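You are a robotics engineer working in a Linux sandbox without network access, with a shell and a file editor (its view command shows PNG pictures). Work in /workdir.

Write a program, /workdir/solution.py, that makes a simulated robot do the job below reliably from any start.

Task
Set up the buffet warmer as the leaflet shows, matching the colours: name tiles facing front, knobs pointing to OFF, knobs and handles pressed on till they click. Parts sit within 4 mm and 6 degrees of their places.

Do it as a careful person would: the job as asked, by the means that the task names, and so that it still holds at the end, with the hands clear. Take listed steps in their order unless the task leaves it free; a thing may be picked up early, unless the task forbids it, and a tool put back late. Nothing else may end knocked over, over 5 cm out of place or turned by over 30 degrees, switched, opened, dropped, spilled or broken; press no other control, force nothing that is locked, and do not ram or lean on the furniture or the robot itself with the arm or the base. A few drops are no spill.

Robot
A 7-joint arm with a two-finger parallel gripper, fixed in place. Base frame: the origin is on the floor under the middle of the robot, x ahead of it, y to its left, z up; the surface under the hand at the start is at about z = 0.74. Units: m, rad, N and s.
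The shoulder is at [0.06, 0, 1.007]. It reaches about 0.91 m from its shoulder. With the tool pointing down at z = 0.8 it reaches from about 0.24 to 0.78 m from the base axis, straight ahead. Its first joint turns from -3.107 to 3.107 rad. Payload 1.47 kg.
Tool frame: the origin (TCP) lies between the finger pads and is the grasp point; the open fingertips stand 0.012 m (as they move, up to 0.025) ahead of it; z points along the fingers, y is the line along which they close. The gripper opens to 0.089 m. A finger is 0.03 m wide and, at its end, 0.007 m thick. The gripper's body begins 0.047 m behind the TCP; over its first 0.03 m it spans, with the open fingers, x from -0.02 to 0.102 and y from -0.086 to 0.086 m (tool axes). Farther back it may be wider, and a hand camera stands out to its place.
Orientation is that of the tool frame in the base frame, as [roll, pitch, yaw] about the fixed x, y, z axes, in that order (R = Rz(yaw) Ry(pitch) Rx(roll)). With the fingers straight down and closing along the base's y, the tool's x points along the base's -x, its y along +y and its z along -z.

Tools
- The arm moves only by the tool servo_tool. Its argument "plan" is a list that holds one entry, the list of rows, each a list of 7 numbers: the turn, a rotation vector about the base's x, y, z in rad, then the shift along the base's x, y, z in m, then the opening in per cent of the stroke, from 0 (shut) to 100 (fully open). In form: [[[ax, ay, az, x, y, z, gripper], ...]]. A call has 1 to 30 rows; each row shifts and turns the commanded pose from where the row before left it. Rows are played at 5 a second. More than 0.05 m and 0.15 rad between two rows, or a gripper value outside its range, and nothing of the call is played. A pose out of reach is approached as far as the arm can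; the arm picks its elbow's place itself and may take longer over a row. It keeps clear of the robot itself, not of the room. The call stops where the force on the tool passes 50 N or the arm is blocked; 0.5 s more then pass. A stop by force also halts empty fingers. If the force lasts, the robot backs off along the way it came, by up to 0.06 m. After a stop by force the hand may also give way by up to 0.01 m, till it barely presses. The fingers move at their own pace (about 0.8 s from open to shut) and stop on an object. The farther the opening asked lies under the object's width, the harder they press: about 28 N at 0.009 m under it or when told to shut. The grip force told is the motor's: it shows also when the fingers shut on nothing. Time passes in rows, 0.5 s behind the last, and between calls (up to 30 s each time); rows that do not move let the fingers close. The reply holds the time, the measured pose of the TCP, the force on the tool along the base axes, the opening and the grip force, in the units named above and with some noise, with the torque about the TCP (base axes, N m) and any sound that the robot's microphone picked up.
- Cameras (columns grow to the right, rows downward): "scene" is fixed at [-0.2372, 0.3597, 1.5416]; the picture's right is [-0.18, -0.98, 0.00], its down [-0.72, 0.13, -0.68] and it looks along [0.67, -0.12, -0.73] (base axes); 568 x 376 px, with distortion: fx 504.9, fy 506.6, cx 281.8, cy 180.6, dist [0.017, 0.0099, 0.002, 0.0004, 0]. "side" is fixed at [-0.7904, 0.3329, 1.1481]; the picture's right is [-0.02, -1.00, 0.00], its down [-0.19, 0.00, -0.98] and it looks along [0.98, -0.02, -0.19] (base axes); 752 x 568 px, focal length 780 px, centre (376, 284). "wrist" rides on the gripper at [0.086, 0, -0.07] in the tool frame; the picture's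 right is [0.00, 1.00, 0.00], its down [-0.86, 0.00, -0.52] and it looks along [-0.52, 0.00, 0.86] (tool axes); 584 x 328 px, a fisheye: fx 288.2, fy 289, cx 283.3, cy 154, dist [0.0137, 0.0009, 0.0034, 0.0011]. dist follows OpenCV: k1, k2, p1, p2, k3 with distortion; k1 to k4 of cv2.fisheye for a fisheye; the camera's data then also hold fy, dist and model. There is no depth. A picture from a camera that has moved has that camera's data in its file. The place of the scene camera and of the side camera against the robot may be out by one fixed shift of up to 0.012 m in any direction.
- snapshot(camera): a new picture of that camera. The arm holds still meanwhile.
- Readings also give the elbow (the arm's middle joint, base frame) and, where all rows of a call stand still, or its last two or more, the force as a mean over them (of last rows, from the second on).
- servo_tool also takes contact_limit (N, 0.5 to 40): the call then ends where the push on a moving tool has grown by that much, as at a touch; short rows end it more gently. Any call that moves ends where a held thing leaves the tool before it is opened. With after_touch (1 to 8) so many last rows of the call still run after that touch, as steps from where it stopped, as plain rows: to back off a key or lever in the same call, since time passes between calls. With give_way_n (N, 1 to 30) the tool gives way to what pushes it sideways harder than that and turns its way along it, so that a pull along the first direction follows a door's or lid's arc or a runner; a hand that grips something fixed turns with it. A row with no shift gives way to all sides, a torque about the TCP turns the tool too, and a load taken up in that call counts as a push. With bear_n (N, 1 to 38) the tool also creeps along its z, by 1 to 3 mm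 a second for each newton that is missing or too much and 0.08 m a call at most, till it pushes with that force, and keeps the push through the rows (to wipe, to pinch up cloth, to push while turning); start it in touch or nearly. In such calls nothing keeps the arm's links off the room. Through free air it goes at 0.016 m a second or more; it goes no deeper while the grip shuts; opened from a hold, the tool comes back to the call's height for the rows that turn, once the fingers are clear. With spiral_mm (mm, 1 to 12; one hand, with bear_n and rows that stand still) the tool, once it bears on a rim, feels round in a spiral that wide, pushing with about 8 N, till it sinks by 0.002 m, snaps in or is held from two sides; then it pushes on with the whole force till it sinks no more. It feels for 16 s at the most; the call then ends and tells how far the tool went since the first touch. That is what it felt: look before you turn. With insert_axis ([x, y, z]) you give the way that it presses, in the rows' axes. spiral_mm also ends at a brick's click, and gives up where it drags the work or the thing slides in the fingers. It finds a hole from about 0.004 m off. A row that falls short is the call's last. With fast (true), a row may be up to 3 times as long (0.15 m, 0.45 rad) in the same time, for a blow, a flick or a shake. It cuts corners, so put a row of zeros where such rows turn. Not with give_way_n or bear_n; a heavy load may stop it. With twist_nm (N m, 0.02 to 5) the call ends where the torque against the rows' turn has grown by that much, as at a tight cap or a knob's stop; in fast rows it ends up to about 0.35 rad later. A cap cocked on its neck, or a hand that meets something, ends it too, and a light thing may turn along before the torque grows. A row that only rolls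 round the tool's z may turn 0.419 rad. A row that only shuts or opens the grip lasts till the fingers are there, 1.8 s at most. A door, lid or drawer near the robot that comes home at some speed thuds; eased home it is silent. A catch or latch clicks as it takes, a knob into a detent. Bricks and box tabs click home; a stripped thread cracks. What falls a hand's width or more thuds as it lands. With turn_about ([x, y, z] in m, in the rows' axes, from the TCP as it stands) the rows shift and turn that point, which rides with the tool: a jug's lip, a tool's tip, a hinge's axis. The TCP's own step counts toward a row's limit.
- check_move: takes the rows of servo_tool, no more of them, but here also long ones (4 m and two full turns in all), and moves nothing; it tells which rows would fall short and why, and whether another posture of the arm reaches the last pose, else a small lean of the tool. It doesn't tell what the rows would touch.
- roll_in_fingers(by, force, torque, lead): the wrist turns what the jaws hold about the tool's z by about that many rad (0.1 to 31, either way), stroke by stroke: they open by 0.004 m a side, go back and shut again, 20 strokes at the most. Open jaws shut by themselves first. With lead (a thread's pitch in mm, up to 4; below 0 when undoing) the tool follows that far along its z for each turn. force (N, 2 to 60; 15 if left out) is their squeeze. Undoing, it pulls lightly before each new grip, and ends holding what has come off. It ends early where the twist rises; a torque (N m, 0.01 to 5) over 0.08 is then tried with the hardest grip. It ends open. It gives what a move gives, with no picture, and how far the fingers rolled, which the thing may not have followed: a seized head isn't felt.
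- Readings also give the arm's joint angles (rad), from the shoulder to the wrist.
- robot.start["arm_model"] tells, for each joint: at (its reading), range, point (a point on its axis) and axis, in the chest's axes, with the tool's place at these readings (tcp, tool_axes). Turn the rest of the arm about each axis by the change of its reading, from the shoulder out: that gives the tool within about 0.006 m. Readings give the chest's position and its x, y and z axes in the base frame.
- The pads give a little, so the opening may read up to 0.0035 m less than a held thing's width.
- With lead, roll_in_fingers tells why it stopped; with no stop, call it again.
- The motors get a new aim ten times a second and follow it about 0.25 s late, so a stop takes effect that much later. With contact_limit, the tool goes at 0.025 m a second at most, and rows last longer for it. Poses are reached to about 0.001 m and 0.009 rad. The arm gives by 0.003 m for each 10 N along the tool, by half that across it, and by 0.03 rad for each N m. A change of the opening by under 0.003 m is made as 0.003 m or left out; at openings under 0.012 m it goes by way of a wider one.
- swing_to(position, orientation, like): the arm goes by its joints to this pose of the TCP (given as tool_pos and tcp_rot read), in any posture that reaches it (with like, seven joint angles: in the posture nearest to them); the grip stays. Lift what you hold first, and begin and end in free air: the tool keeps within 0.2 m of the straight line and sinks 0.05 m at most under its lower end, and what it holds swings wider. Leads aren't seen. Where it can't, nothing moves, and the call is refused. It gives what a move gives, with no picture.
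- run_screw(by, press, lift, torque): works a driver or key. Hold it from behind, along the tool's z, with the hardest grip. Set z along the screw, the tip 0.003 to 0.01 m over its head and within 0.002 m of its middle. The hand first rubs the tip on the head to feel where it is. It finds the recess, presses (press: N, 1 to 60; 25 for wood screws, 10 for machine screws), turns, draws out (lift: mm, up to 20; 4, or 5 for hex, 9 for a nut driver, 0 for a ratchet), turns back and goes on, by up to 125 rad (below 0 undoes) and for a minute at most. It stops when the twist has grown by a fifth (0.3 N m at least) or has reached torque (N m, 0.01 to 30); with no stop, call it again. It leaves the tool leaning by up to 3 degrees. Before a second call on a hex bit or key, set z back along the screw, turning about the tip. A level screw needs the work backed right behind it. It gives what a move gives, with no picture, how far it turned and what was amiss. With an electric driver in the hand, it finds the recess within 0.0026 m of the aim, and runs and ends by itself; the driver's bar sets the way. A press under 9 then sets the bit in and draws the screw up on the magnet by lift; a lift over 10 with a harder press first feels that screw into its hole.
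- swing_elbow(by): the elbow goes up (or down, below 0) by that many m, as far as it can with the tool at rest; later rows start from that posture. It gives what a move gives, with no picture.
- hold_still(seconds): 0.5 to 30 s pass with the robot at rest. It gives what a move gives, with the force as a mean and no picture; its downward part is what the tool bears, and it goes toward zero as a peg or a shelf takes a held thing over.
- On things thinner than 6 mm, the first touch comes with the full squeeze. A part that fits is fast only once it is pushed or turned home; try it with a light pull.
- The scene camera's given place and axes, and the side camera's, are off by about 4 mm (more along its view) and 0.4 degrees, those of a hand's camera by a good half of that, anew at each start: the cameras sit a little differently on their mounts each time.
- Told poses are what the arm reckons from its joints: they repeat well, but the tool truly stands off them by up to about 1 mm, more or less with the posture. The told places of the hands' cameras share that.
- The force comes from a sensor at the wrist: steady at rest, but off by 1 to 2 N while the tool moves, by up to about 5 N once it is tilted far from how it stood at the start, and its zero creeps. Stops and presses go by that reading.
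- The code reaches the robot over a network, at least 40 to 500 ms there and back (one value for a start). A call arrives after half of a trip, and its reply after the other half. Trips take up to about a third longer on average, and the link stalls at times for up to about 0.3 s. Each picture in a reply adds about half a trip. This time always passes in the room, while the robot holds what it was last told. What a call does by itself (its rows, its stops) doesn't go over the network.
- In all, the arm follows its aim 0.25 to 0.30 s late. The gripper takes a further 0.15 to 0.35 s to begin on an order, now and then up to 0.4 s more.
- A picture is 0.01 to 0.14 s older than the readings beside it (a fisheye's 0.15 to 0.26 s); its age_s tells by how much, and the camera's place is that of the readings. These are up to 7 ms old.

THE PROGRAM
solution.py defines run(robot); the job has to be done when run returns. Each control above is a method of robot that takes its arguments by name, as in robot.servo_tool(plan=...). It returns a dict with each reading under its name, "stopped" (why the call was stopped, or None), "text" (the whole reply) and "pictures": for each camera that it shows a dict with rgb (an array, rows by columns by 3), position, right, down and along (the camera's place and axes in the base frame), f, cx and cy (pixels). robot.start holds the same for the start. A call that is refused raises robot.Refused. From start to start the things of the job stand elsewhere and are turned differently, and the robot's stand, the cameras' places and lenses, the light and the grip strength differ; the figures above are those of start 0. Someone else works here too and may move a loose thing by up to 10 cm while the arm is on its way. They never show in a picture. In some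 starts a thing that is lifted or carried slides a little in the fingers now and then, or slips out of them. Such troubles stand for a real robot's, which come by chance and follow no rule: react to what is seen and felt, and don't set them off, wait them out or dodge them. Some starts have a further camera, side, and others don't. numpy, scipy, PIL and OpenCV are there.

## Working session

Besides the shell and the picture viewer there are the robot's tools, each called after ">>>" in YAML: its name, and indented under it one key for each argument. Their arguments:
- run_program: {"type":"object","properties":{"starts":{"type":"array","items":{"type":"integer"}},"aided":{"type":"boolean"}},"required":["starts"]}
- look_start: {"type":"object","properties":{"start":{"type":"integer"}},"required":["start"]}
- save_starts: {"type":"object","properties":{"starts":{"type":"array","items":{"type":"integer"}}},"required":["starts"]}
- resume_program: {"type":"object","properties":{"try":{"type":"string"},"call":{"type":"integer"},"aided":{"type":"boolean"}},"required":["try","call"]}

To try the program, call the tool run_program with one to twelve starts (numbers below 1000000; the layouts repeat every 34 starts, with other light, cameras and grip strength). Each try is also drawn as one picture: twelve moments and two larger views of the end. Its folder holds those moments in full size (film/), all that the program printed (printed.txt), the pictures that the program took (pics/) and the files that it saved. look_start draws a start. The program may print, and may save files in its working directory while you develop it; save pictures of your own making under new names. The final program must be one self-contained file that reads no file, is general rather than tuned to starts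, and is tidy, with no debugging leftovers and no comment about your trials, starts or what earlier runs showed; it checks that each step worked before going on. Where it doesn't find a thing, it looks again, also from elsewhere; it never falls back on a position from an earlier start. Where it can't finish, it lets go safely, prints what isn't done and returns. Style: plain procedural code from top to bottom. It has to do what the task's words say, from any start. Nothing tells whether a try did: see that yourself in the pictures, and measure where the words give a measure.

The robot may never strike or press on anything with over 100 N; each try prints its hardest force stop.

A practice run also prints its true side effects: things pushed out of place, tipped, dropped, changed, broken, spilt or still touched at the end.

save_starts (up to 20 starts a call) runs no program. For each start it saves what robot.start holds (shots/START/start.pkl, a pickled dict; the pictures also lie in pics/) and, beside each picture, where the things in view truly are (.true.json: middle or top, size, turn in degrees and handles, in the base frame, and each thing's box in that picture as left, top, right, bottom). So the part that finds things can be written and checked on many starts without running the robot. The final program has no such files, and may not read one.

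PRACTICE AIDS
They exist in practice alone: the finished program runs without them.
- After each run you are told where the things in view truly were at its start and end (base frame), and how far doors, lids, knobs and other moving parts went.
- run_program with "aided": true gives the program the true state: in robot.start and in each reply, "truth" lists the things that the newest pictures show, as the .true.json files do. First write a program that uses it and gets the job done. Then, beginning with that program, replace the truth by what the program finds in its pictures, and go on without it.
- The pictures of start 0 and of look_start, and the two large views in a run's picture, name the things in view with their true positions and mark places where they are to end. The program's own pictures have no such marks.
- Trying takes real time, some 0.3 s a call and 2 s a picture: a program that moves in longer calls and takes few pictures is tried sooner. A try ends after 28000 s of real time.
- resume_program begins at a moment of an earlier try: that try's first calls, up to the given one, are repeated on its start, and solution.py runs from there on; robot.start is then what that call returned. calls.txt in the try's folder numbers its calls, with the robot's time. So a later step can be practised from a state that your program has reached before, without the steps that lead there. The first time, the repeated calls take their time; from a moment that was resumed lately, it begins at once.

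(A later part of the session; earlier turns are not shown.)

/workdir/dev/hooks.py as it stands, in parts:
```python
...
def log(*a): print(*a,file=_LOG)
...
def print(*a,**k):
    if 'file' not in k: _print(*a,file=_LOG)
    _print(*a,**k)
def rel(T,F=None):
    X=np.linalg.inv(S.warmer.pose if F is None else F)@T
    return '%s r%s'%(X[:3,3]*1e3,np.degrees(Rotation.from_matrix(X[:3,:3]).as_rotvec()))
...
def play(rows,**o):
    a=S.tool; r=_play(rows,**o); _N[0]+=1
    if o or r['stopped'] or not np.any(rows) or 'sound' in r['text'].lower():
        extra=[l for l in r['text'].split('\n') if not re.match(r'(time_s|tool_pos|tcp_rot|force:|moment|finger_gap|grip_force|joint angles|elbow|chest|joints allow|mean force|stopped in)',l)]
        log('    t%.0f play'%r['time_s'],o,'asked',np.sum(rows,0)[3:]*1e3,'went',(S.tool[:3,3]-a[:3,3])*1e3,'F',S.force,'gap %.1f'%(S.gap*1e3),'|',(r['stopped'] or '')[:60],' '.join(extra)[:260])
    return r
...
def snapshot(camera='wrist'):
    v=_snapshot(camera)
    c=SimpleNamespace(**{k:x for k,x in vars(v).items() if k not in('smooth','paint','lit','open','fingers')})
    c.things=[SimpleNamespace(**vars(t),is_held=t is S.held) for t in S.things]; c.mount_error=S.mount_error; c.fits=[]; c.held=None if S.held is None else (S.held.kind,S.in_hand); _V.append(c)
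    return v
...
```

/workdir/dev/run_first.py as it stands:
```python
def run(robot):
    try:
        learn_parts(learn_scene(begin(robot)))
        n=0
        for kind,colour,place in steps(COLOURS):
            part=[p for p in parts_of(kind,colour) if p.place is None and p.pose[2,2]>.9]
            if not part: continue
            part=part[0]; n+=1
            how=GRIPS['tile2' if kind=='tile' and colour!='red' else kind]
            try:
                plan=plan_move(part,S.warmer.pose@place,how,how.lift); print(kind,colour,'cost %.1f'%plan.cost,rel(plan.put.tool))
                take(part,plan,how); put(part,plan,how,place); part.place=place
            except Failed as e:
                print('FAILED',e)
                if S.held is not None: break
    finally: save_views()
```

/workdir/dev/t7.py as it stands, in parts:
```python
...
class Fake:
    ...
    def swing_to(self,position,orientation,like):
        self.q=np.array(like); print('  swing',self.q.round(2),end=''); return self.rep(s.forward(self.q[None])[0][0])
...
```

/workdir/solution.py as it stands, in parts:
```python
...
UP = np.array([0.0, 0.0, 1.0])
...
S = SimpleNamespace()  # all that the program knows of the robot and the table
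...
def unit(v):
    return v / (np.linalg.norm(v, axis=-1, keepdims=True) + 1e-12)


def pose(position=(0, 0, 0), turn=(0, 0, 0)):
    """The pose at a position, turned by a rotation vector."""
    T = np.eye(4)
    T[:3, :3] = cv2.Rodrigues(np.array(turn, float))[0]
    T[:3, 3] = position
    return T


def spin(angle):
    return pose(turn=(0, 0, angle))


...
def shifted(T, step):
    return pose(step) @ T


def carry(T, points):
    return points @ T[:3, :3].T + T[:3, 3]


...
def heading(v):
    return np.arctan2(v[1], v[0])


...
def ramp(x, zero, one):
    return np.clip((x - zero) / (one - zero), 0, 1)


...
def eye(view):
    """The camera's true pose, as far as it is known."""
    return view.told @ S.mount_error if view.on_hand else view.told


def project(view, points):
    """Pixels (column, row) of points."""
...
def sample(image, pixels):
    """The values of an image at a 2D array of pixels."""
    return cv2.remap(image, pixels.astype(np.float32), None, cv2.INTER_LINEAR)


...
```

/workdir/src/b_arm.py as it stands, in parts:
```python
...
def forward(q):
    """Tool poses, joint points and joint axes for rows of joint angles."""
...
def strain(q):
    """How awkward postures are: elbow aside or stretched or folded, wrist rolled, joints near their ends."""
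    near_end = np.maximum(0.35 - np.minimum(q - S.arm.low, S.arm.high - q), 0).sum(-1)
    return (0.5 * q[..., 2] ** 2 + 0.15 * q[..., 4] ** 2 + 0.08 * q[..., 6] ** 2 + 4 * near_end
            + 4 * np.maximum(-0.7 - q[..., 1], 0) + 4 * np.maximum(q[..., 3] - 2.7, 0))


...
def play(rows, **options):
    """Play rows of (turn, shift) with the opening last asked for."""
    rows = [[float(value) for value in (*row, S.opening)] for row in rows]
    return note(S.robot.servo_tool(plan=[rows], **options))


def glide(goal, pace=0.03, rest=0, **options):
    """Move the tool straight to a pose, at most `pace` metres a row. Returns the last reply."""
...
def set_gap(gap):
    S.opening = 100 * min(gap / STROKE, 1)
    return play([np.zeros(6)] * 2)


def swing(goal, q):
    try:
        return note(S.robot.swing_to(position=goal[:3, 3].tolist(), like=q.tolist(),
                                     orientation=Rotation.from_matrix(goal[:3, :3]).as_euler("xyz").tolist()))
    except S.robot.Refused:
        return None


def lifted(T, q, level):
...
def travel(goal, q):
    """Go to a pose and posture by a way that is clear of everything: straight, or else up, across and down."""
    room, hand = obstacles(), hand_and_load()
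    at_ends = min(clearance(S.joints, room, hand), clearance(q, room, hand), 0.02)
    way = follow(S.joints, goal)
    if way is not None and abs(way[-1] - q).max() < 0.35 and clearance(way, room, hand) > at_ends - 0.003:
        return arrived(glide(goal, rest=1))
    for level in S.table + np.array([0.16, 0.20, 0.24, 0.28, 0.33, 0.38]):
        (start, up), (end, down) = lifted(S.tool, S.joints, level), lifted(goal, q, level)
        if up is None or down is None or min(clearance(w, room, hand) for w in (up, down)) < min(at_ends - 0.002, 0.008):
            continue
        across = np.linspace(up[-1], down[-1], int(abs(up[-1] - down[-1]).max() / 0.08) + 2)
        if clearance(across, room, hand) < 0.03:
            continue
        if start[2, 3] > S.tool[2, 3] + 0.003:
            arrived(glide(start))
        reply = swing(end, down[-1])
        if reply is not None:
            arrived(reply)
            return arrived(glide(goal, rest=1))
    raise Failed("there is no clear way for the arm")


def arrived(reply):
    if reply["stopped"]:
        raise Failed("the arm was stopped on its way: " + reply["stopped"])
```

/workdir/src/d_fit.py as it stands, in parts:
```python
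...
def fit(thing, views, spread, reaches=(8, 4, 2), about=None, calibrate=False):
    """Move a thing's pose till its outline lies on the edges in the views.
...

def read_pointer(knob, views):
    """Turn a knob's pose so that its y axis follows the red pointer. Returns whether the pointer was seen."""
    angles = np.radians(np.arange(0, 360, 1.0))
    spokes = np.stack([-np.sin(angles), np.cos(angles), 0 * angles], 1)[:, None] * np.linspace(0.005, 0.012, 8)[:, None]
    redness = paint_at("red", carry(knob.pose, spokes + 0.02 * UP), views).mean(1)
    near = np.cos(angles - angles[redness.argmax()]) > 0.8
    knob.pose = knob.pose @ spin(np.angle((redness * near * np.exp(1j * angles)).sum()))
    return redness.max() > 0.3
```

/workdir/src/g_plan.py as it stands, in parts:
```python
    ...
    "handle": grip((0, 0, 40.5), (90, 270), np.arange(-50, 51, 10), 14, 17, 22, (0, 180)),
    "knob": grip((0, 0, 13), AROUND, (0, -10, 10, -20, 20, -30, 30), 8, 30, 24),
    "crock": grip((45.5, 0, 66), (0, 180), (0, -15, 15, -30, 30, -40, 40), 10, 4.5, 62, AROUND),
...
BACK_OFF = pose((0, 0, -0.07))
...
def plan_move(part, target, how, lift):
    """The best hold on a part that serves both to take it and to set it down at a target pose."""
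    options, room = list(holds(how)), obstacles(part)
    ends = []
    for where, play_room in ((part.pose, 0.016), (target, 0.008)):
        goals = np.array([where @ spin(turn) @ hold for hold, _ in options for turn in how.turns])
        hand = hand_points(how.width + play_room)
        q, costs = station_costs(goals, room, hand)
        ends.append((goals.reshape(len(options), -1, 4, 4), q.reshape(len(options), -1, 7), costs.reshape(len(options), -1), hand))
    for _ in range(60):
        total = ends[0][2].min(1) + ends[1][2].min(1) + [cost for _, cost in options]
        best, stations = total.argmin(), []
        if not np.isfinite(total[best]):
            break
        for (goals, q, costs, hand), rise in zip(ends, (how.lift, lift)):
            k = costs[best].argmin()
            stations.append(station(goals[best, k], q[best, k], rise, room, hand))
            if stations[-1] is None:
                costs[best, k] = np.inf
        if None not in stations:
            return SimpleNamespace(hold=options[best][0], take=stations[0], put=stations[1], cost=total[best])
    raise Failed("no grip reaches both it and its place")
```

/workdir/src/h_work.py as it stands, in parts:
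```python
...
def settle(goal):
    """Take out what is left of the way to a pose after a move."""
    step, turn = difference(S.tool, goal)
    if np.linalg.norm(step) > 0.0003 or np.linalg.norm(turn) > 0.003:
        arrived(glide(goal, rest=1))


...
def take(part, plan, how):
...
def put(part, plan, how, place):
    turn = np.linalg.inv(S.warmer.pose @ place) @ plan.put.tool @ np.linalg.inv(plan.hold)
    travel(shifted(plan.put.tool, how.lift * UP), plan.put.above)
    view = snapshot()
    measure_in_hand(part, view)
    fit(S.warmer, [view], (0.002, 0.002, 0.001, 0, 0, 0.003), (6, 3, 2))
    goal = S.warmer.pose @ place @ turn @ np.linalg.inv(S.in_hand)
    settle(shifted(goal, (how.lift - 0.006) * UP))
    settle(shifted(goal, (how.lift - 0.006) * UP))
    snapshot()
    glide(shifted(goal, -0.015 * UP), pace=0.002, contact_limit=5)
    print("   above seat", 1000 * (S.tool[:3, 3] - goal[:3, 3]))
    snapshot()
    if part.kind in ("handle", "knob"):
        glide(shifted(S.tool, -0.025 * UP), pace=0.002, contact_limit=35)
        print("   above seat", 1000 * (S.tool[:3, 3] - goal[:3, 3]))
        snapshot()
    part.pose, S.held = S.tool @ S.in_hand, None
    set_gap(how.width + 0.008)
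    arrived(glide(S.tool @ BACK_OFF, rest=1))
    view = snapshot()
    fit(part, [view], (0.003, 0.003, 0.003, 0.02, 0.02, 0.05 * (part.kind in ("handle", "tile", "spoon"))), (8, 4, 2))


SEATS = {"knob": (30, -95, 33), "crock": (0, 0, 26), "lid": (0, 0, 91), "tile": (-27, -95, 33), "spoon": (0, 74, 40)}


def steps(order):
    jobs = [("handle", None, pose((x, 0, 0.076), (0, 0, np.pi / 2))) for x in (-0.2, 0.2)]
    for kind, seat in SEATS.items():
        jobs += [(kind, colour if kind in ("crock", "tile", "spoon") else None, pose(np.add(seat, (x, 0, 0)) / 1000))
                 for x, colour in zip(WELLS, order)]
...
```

```bash
cd /workdir && cat runs/011_start7/log.txt | grep -v "play {} " | cut -c1-250 | head -90
```

```text
table 0.87286705
leaflet 1.1293553
handle None cost 0.5 [-200.     2.3  129.4] r[122.  122.  -10.7]
    v11 fit handle 0.50 d [ 2.  -0.1 -0. ] t [ 0.   0.  -0.8] [ 122.  -172.9   -0. ] r[  0.    0.  177.3]
    v12 fit handle 0.48 d [-0.   1.2  0. ] t [ 0.   0.  -1.5] [ 122.  -171.8    0. ] r[  0.    0.  175.7]
    t86 play {'contact_limit': 6} asked [ -3.7   5.  -34.4] went [ -3.4   5.5 -34.1] F [ 0.1  0.1 -0.3] gap 33.1 |  
    v13 fit handle 0.29 d [-1.5 -0.   0. ] t [ 0. -3. -0.] in hand
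    v14 fit handle 0.33 d [-1.5 -0.   0.7] t [-0.  -2.2 -0. ] in hand
    v15 fit handle 0.32 d [ 4.  -0.  -7.4] t [0.  4.6 0. ] in hand
    v15 fit warmer 0.93 d [ 0.2  0.9 -0.4] t [0.  0.  0.1] [0. 0. 0.] r[ 0.  0. -0.]
    t102 play {'contact_limit': 5} asked [ -0.1  -0.3 -31.3] went [  0.4   0.6 -15.6] F [0.7 1.  0.5] gap 17.9 | stopped in row 11: the force on the tool changed by as much  
   above seat [0.5 0.9 0.7]
    t106 play {'contact_limit': 35} asked [  0.   0. -25.] went [ 0.7  0.9 -3.9] F [-7.6 -5.9 30.1] gap 17.9 |  heard: snap
   above seat [ 1.2  1.8 -3.2]
    v19 fit handle 0.71 d [ 0.4 -0.4  4.7] t [ 0.3  0.1 -0.4] [-200.     2.    77.6] r[ 0.6 -0.4 89.6]
handle None cost 0.5 [200.   -2.3 129.4] r[-122.  -122.   -10.7]
    v20 fit handle 0.67 d [-1.1 -0.1 -0. ] t [ 0.  0. -0.] [  -5.  -165.7    0.4] r[0.  0.  1.6]
    v21 fit handle 0.65 d [-1.3 -0.6 -0. ] t [ 0.  0. -0.] [  -6.3 -166.3    0.3] r[0.  0.  1.6]
    t121 play {'contact_limit': 6} asked [  4.2  -3.9 -34.6] went [  3.9  -3.4 -35.3] F [0.1 0.  0.1] gap 32.8 |  
    v22 fit handle 0.48 d [ 5.   0.  -1.9] t [-0.   3.5 -0. ] in hand
    v23 fit handle 0.55 d [ 2.2 -0.  -0.4] t [-0.   1.8 -0. ] in hand
    v24 fit handle 0.40 d [2.3 0.  1.4] t [-0.  -2.9  0. ] in hand
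    v24 fit warmer 0.85 d [ 0.2 -0.4  0.4] t [0. 0. 0.] [0. 0. 0.] r[ 0.  0. -0.]
    t137 play {'contact_limit': 5} asked [  0.3   0.4 -31.4] went [ 0.6  0.1 -6. ] F [0.2 0.1 0. ] gap 17.9 | stopped in row 7: the force on the tool changed by as much a 
   above seat [ 0.3 -0.3 10.4]
    t140 play {'contact_limit': 35} asked [  0.   0. -25.] went [ 3.1  0.3 -0.5] F [-4.3 -0.9 24.1] gap 17.9 |  
   above seat [3.4 0.  9.9]
    v28 fit handle 0.22 d [0.1 3.1 0.2] t [-0.4  0.4 -5.5] [203.1   6.5  86.2] r[ 0.2 -0.8 84.8]
knob None cost 2.5 [ -92.1 -105.9   65.6] r[-125.6   96.4   33.7]
    v29 fit knob 0.42 d [ 2.2 -0.6 -0. ] t [0. 0. 0.] [ -82.8 -167.5   -0.1] r[ 0.   0.  66.1]
    v30 fit knob 0.39 d [ 0.5  0.3 -0. ] t [0. 0. 0.] [ -82.3 -167.2   -0.1] r[ 0.   0.  70.3]
    t159 play {'contact_limit': 6} asked [-11.2  13.8 -29.7] went [-11.1  13.8 -29.5] F [ 0.4  0.3 -0.1] gap 46.0 |  
    v31 fit knob 0.36 d [ 0.   0.  -0.1] t [0.  0.3 0. ] in hand
    v32 fit knob 0.30 d [ 0.2 -0.  -0. ] t [ 0.   0.7 -0. ] in hand
    v33 fit knob 0.64 d [ 0.5  0.  -0.3] t [-0.  -0.1 -0. ] in hand
    v33 fit warmer 0.59 d [ 0.1 -2.  -0.1] t [ 0.  0. -0.] [-0.  0.  0.] r[ 0.  0. -0.]
    t175 play {'contact_limit': 5} asked [ -0.7   0.1 -32.9] went [ -0.6  -0.7 -17. ] F [ 0.  -0.2  0.5] gap 28.9 | stopped in row 12: the force on the tool changed by as much  
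   above seat [ 0.1 -0.8  0.9]
    t178 play {'contact_limit': 35} asked [  0.   0. -25.] went [-0.5  0.1 -1.4] F [-3.  -1.   3.3] gap 28.9 | stopped in row 11: the force on the tool changed by as much  heard: snap
   above seat [-0.4 -0.7 -0.5]
    v37 fit knob 0.86 d [0.2 0.2 0.4] t [-0.1  0.1  0. ] [-94.8 -95.5  33. ] r[0.2 0.2 0.3]
knob None cost 3.1 [ 27.7 -97.3  64.5] r[-162.2  -67.2  -14.2]
    v38 fit knob 0.41 d [ 1.   0.1 -0. ] t [0. 0. 0.] [-205.2 -167.     0.1] r[0.  0.  0.8]
    v39 fit knob 0.32 d [ 0.2  0.4 -0. ] t [0. 0. 0.] [-205.1 -166.6    0.1] r[0.  0.  6.6]
    t197 play {'contact_limit': 6} asked [  6.3   0.9 -34.2] went [  6.1   0.7 -34.3] F [ 0.2  0.5 -0.2] gap 45.6 |  
    v40 fit knob 0.18 d [0.1 0.  0.5] t [ 0.  -0.3  0. ] in hand
    v41 fit knob 0.23 d [-0.3 -0.   0.2] t [-0.  -0.5  0. ] in hand
    v42 fit knob 0.23 d [-0.3  0.  -0.2] t [-0.  -0.3  0. ] in hand
    v42 fit warmer 0.86 d [0.7 1.7 0.7] t [0. 0. 0.] [0. 0. 0.] r[ 0.  0. -0.]
    t214 play {'contact_limit': 5} asked [  0.4  -0.1 -33.2] went [  1.2   0.6 -18. ] F [0.2 0.4 0.7] gap 30.0 | stopped in row 12: the force on the tool changed by as much  
   above seat [0.8 0.7 0.2]
    t217 play {'contact_limit': 35} asked [  0.   0. -25.] went [ 1.4  0.2 -7.5] F [-9.2 -3.6 28.2] gap 29.6 |  heard: snap
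   above seat [ 2.2  0.9 -7.3]
    v46 fit knob 0.62 d [-2.4 -3.3  3.2] t [-0.  -0.3  0. ] [ 28.8 -95.9  29. ] r[ 0.4 -0.7  0.2]
knob None cost 1.3 [ 160.7 -104.8   65.6] r[ -76.4 -132.3  -20.5]
    v47 fit knob 0.89 d [ 0.8 -0.5 -0. ] t [0. 0. 0.] [-149.9 -171.7   -0.7] r[  0.   0. -53.]
    v48 fit knob 0.86 d [ 0.1  0.2 -0.1] t [0. 0. 0.] [-149.8 -171.5   -0.8] r[  0.   0. -52.]
    t238 play {'contact_limit': 6} asked [ 15.8   6.8 -30.7] went [ 16.3   7.  -31. ] F [ 0.1  0.1 -0.3] gap 46.0 |  
    v49 fit knob 0.43 d [-3.5  0.   1.4] t [ 0.  -5.4 -0. ] in hand
    v50 fit knob 0.59 d [ 2.  -0.  -1.7] t [-0. -1.  0.] in hand
    swing refused [ 1.6 -0.3 -0.5  2.6  2.2 -0.6 -1.7] [-0.2  0.5  0.2  1.7  0.5  0.9 -1.6] it found no way there; nothing moved
    swing refused [ 1.7 -0.4 -0.6  2.5  2.3 -0.7 -1.9] [-0.2  0.5  0.2  1.6  0.5  1.  -1.6] it found no way there; nothing moved
    swing refused [ 1.7 -0.4 -0.6  2.4  2.3 -0.8 -2. ] [-0.2  0.4  0.2  1.5  0.5  1.1 -1.5] it found no way there; nothing moved
    swing refused [ 1.7 -0.5 -0.6  2.3  2.4 -1.  -2.1] [-0.2  0.4  0.2  1.5  0.5  1.2 -1.5] it found no way there; nothing moved
    swing refused [ 1.7 -0.5 -0.6  2.1  2.4 -1.1 -2.1] [-0.2  0.4  0.2  1.3  0.5  1.3 -1.4] it found no way there; nothing moved
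    swing refused [ 1.8 -0.5 -0.6  2.   2.5 -1.2 -2.2] [-0.2  0.4  0.2  1.2  0.4  1.4 -1.4] it found no way there; nothing moved
FAILED there is no clear way for the arm
```

```bash
cd /workdir && python dev/show.py 011 11 12 20 21 29 30 38 39 40 42 46 49 -s 2.2 -z 180 -c 4
```

```text
(no output)
```

View /workdir/view/a.png

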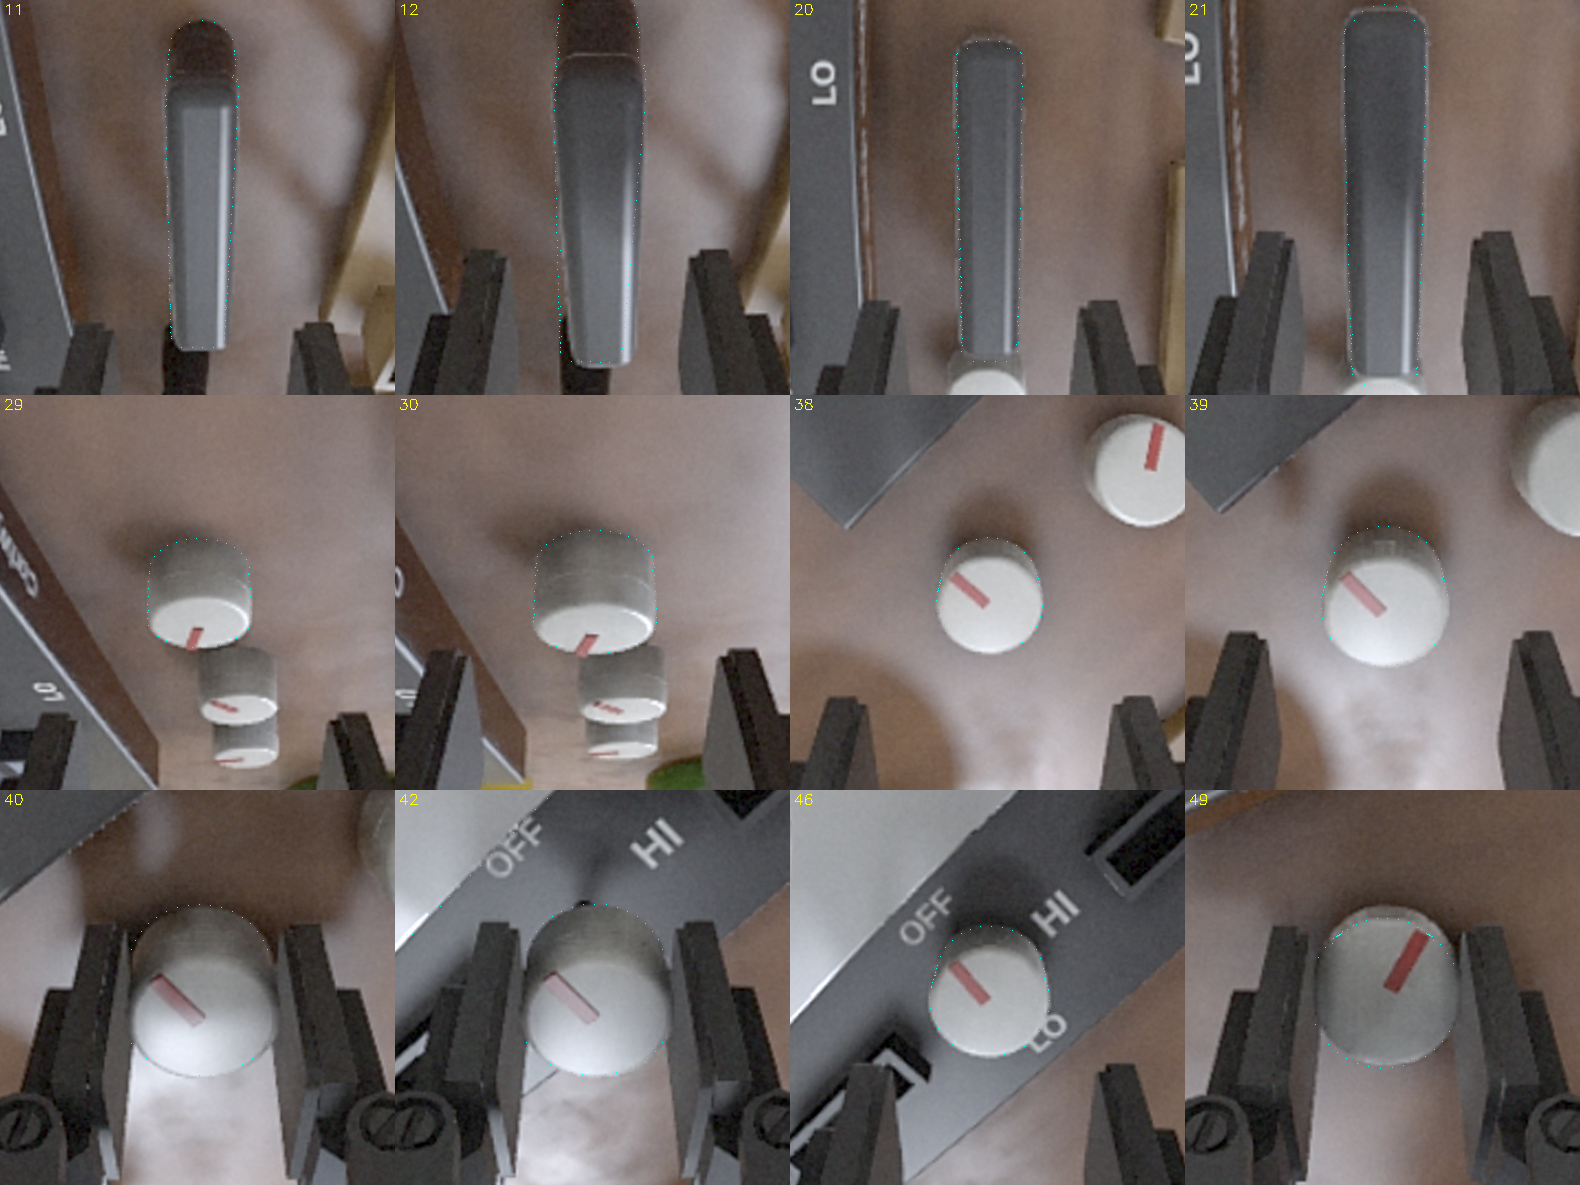

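```bash
cd /workdir && python - <<'E'
s=open('src/d_fit.py').read()
a=s.index('def read_pointer')
s=s[:a]+'''def read_pointer(knob, views):
    """Turn a knob's pose so that its y axis follows the red pointer. Returns whether the pointer was seen."""
    x, y = np.meshgrid(*[np.linspace(-0.013, 0.013, 66)] * 2)
    top, radius = carry(knob.pose, np.stack([x, y, 0 * x + 0.0202], -1)), np.hypot(x, y)
    count, redness = 1e-6, 0.0
    for view in views:
        pixels = project(view, top)
        shown = sample(view.open, pixels) * (unit(eye(view)[:3, 3] - top[33, 33]) @ knob.pose[:3, 2]) ** 2
        red, green, blue = np.moveaxis(sample(view.smooth, pixels), -1, 0)
        count, redness = count + shown, redness + shown * (2 * red - green - blue) / (red + green + blue + 0.1)
    redness = np.where(radius < 0.0125, redness / count, 0)
    redness = np.maximum(redness - np.median(redness[radius < 0.0125]), 0)
    spots = np.column_stack([x.ravel(), y.ravel()])
    bearing = redness.ravel() ** 2 @ unit(spots)
    weights = (ramp(redness, 0.2 * redness.max(), 0.5 * redness.max()) * (radius > 0.003)).ravel()
    weights *= (spots @ unit(bearing) > 0) & (abs(spots @ unit(bearing[::-1] * [1, -1])) < 0.0045)
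    if redness.max() < 0.08 or not weights.any():
        return False
    middle = np.average(spots, 0, weights)
    lengthwise = np.linalg.eigh(np.cov(spots.T, aweights=weights, bias=True))[1][:, 1]
    knob.pose = knob.pose @ spin(heading(unit(middle) + lengthwise * np.sign(lengthwise @ middle)) - np.pi / 2)
    return True
'''
open('src/d_fit.py','w').write(s)

s=open('src/b_arm.py').read()
s=s.replace("0.15 * q[..., 4] ** 2","0.4 * q[..., 4] ** 2").replace("+ 4 * np.maximum(-0.7 - q[..., 1], 0)","+ 3 * np.maximum(0.25 - q[..., 5], 0) + 4 * np.maximum(-0.7 - q[..., 1], 0)")
s=s.replace('''        reply = swing(end, down[-1])
        if reply is not None:
            arrived(reply)
            return arrived(glide(goal, rest=1))
''','''        if swing(end, down[-1]) or all(swing(T, via) for via, T in zip(across[3::3], forward(across[3::3])[0])) and swing(end, down[-1]):
            return arrived(glide(goal, rest=1))
''')
s=s.replace('''    try:
        return note(S.robot.swing_to(position=goal[:3, 3].tolist(), like=q.tolist(),
                                     orientation=Rotation.from_matrix(goal[:3, :3]).as_euler("xyz").tolist()))
    except S.robot.Refused:
        return None
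''','''    """Go to a pose by the joints. Returns False if the robot refuses."""
    try:
        arrived(note(S.robot.swing_to(position=goal[:3, 3].tolist(), like=q.tolist(),
                                      orientation=Rotation.from_matrix(goal[:3, :3]).as_euler("xyz").tolist())))
    except S.robot.Refused:
        return False
    return True
''')
open('src/b_arm.py','w').write(s)
s=open('src/g_plan.py').read()
s=s.replace("(target, 0.008)","(target, 0.006)").replace("(0, -10, 10, -20, 20, -30, 30), 8, 30, 24)","(0, -10, 10, -20, 20, -30, 30), 7, 30, 24)")
open('src/g_plan.py','w').write(s)

s=open('src/h_work.py').read()
a=s.index("    view = snapshot()\n    measure_in_hand"); b=s.index("SEATS =")
s=s[:a]+'''    view = snapshot()
    measure_in_hand(part, view)
    base = S.warmer.pose
    fit(S.warmer, [view], (0.002, 0.002, 0.001, 0, 0, 0.003), (6, 3, 2))
    goal = S.warmer.pose @ place @ turn @ np.linalg.inv(S.in_hand)
    settle(shifted(goal, (how.lift - 0.006) * UP))
    settle(shifted(goal, (how.lift - 0.006) * UP))
    glide(shifted(goal, -0.02 * UP), pace=0.002, contact_limit=4)
    print("   above seat", 1000 * (S.tool[:3, 3] - goal[:3, 3]))
    if part.kind in ("handle", "knob"):
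        if S.tool[2, 3] - goal[2, 3] > 0.005:
            play([np.zeros(6)] * 5, bear_n=12, spiral_mm=4, insert_axis=[0, 0, -1])
        for force in (8, 12, 16, 20, 25, 30, 36):
            if "snap" in play([np.zeros(6)] * 6, bear_n=force, insert_axis=[0, 0, -1])["text"]:
                break
        print("   above seat", force, 1000 * (S.tool[:3, 3] - goal[:3, 3]))
        play([np.zeros(6)] * 5, bear_n=2, insert_axis=[0, 0, -1])
    part.pose, S.held = S.warmer.pose @ place @ turn, None
    if part.kind in ("crock", "lid", "tile", "spoon"):
        part.pose = S.tool @ S.in_hand
    set_gap(how.width + 0.006)
    arrived(glide(S.tool @ BACK_OFF, rest=1))
    view = snapshot()
    fit(part, [view], (0.003, 0.003, 0.003, 0.02, 0.02, 0.05 * (part.kind in ("handle", "tile", "spoon"))), (8, 4, 2))
    S.warmer.pose = base


'''+s[b:]
s=s.replace('"knob": (30, -95, 33)','"knob": (30, -95, 32)').replace('"lid": (0, 0, 91)','"lid": (0, 0, 90)').replace("(-27, -95, 33)","(-27, -95, 32)")
open('src/h_work.py','w').write(s)
s=open('dev/hooks.py').read()
a=s.index('def swing')
s=s[:a]+'''_swing=swing
def swing(goal,q):
    a=S.joints; r=_swing(goal,q)
    if not r: log('    swing refused',a,q)
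    elif abs(S.joints-q).max()>.3: log('    swing ended in',S.joints,'wanted',q)
    return r
_note=note
def note(r):
    S.reply=r; return _note(r)
def true_of(part,r=None):
    T=(r or S.reply).get('truth') or []
    T=[t for t in T if part.kind==t['name'].split()[-1] and (part.colour is None or part.colour in t['name'])]
    if not T: return None
    mid=carry(part.pose,np.array([0,-.0225*(part.kind=='warmer'),dict(knob=10,crock=38,lid=23.5,tile=22,spoon=64,warmer=43)[part.kind]/1e3]))
    t=min(T,key=lambda t:np.linalg.norm(t['centre']-mid))
    return t,np.array(t['centre'])-mid,(t['yaw']-np.degrees(heading(part.pose[:,0]))+180)%360-180
def versus(part,tag,F):
    x=true_of(part)
    if x: log('      TRUE %s-est'%tag,x[1]@F[:3,:3]*1e3,'yaw %.1f tilt'%x[2],x[0]['tilt'])
_mih=measure_in_hand
def measure_in_hand(part,view):
    r=_mih(part,view); play([np.zeros(6)]) if 'truth' in S.reply else 0; versus(part,'in hand',S.tool); return r
'''
s=s.replace("if o or r['stopped'] or not np.any(rows) or 'sound' in r['text'].lower():","if o or r['stopped'] or 'heard' in r['text'] or len(rows)==2 and S.opening==0 and not np.any(rows):").replace("stopped in)","stopped in|truth)")
open('dev/hooks.py','w').write(s)
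s=open('dev/run_first.py').read()
s=s.replace("part.place=place","part.place=place; versus(part,'placed',S.warmer.pose); log(list(S.reply)) if n==1 else 0").replace("rel(plan.put.tool))","rel(plan.put.tool),plan.take.at,plan.put.at)")
open('dev/run_first.py','w').write(s)
E
cat > mk <<'E'
#!/bin/sh
# mk [dev run file]
cd /workdir
if [ -n "$1" ]; then cat src/*.py dev/hooks.py $1 > solution.py; else cat src/*.py > solution.py; fi
cd /tmp && python -c "import sys; sys.path.insert(0,'/workdir'); import solution"
E
chmod +x mk; ./mk dev/run_first.py; rm -f log.txt
```

```text
(no output)
```

>>> run_program:
  starts: [7]
  aided: true

```text
start 7: the program ran to its end; ended at 565 s after 343 calls; force stops 0; side effects: bw spoon yellow is still touched; picture: runs/012_start7/film.png
truly, at the start (base frame, m): buffet warmer middle [0.618, 0.261, 0.783], turned -44.0 degrees; yellow crock middle [0.351, 0.465, 0.778], turned 47.0 degrees; crock lid middle [0.659, -0.069, 0.763], turned 45.0 degrees; yellow name tile middle [0.436, 0.114, 0.774], turned -39.0 degrees; yellow buffet spoon middle [0.578, -0.031, 0.816], turned -52.0 degrees; red crock middle [0.448, 0.556, 0.778], turned 15.0 degrees; crock lid middle [0.856, -0.161, 0.763], turned 63.0 degrees; red name tile middle [0.32, 0.209, 0.774], turned -39.0 degrees; red buffet spoon middle [0.541, 0.016, 0.816], turned -52.0 degrees; green crock middle [0.238, 0.351, 0.778], turned -100.0 degrees; crock lid middle [0.785, -0.036, 0.763], turned 45.0 degrees; green name tile middle [0.378, 0.162, 0.774], turned -39.0 degrees; green buffet spoon middle [0.504, 0.063, 0.816], turned -52.0 degrees; white heat knob middle [0.369, 0.3, 0.75], turned -40.0 degrees; white heat knob middle [0.408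, 0.259, 0.75], turned -97.0 degrees; white heat knob middle [0.458, 0.217, 0.75], turned 25.0 degrees
truly, at the end (base frame, m): buffet warmer middle [0.618, 0.261, 0.783], turned -44.0 degrees; yellow crock middle [0.546, 0.367, 0.803], turned 13.0 degrees; crock lid middle [0.659, -0.069, 0.763], turned 45.0 degrees; yellow name tile middle [0.436, 0.114, 0.774], turned -39.0 degrees; yellow buffet spoon middle [0.578, -0.031, 0.865], turned -52.0 degrees; red crock middle [0.633, 0.274, 0.828], turned -50.0 degrees; crock lid middle [0.724, 0.19, 0.859], turned 94.0 degrees; red name tile middle [0.549, 0.228, 0.794], turned -44.0 degrees; red buffet spoon middle [0.541, 0.016, 0.816], turned -52.0 degrees; green crock middle [0.724, 0.188, 0.803], turned -178.0 degrees; crock lid middle [0.785, -0.036, 0.763], turned 45.0 degrees; green name tile middle [0.638, 0.141, 0.794], turned -44.0 degrees; green buffet spoon middle [0.504, 0.063, 0.816], turned -52.0 degrees; white heat knob middle [0.679, 0.101, 0.782], turned -43.0 degrees; white heat knob middle [0.589, 0.189, 0.782], turned -47.0 degrees; white heat knob middle [0.5, 0.276, 0.782], turned -45.0 degrees
table 0.89294255
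leaflet 1.1336141
handle None cost 0.6 [-200.     2.3  129.4] r[122.  122.  -10.7] [0.1 0.5 0.  1.8 0.2 0.9 0.8] [ 0.8  0.7 -0.   1.3 -0.   1.3 -0. ]
   above seat [0.3 0.3 1. ]
   above seat 16 [ 0.4  0.6 -0.3]
handle None cost 0.4 [200.   -2.3 129.4] r[-122.  -122.   -10.7] [ 0.4  0.3 -0.1  2.3 -0.3  0.5  1.4] [ 0.1  0.9  0.   0.9  0.1  1.1 -0.7]
   above seat [-0.1  0.5  0.9]
   above seat 20 [-0.3  0.5 -0.5]
knob None cost 2.3 [-97.4 -97.4  64.5] r[-162.2  -67.2  -14.2] [ 0.4  0.2  0.1  2.4  0.3  0.4 -1. ] [ 0.6  0.3 -0.   2.2 -0.2  0.5  0.7]
   above seat [0.9 0.5 1.6]
   above seat 20 [ 0.7  0.9 -0.1]
knob None cost 2.3 [ 27.6 -97.4  64.5] r[-162.2  -67.2  -14.2] [ 0.8  0.2 -0.1  2.4 -0.3  0.6  1.9] [ 0.4  0.4 -0.   2.  -0.1  0.5  0.4]
   above seat [-0.2  0.6  8.7]
   above seat 20 [-0.7  1.6 -1.5]
knob None cost 2.0 [ 163.4 -103.4   65.5] r[ -58.  -140.   -15.5] [ 0.6  0.2  0.1  2.5  1.3  0.4 -2.2] [-0.1  0.7  0.1  1.5  0.5  1.  -1.9]
   above seat [ 0.5  0.3 10.5]
   above seat 20 [-0.7 -0.9  0.2]
crock yellow cost 0.0 [-81.1 -11.8 106.6] r[142.8 109.6  -0. ] [ 0.9  0.4  0.   1.9 -0.   0.8 -0.1] [ 0.6  0.6 -0.   1.6 -0.   1.   0. ]
   above seat [ 1.   0.2 45.1]
crock red cost 0.1 [-32.2  32.2 106.6] r[166.3  68.9  -0. ] [ 1.   0.8  0.   1.2 -0.   1.1 -0.3] [ 0.5  0.8 -0.   1.3  0.   1.1  0.5]
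   above seat [ 0.3 -0.2 44.5]
crock green cost 0.1 [147.7 -39.4 106.6] r[173.9  46.6  -0. ] [ 1.   0.   0.   2.5 -0.   0.6 -0.1] [ 0.2  0.8 -0.   1.2  0.   1.1  0.5]
   above seat [0.1 0.  3.8]
FAILED no grip reaches both it and its place
FAILED no grip reaches both it and its place
lid None cost 0.2 [120.1  -8.5 146.1] r[-139.3  -80.4  -37.3] [-0.2  1.1 -0.   1.1 -0.   0.5  0.1] [ 0.3  0.5 -0.   1.8 -0.   0.3  0. ]
   above seat [0.1 0.  5.6]
FAILED no grip reaches both it and its place
tile red cost 3.1 [-27.  -97.3  79.3] r[-122.  -122.   -10.7] [ 0.7 -0.2 -0.   2.9  0.1  0.3 -0.3] [ 0.4  0.3  0.   2.1  0.1  0.5 -0.5]
   above seat [-0.6 -0.3 10.3]
tile green cost 1.4 [ 95.3 -95.   84.5] r[179.3  -0.   15.7] [ 0.5 -0.1  0.   2.7 -0.3  0.5  1.5] [ 0.3  0.5 -0.1  1.8 -0.2  0.8  1.2]
   above seat [ 0.3 -0.2  0.8]
spoon yellow cost 3.2 [-125.    69.   157.6] r[-116.4 -116.4  -20.5] [-0.2  0.1  0.   2.3  0.5  0.5 -1.1] [ 0.6  0.5  0.   1.6  0.1  0.6 -0.2]
FAILED there is no clear way for the arm
```

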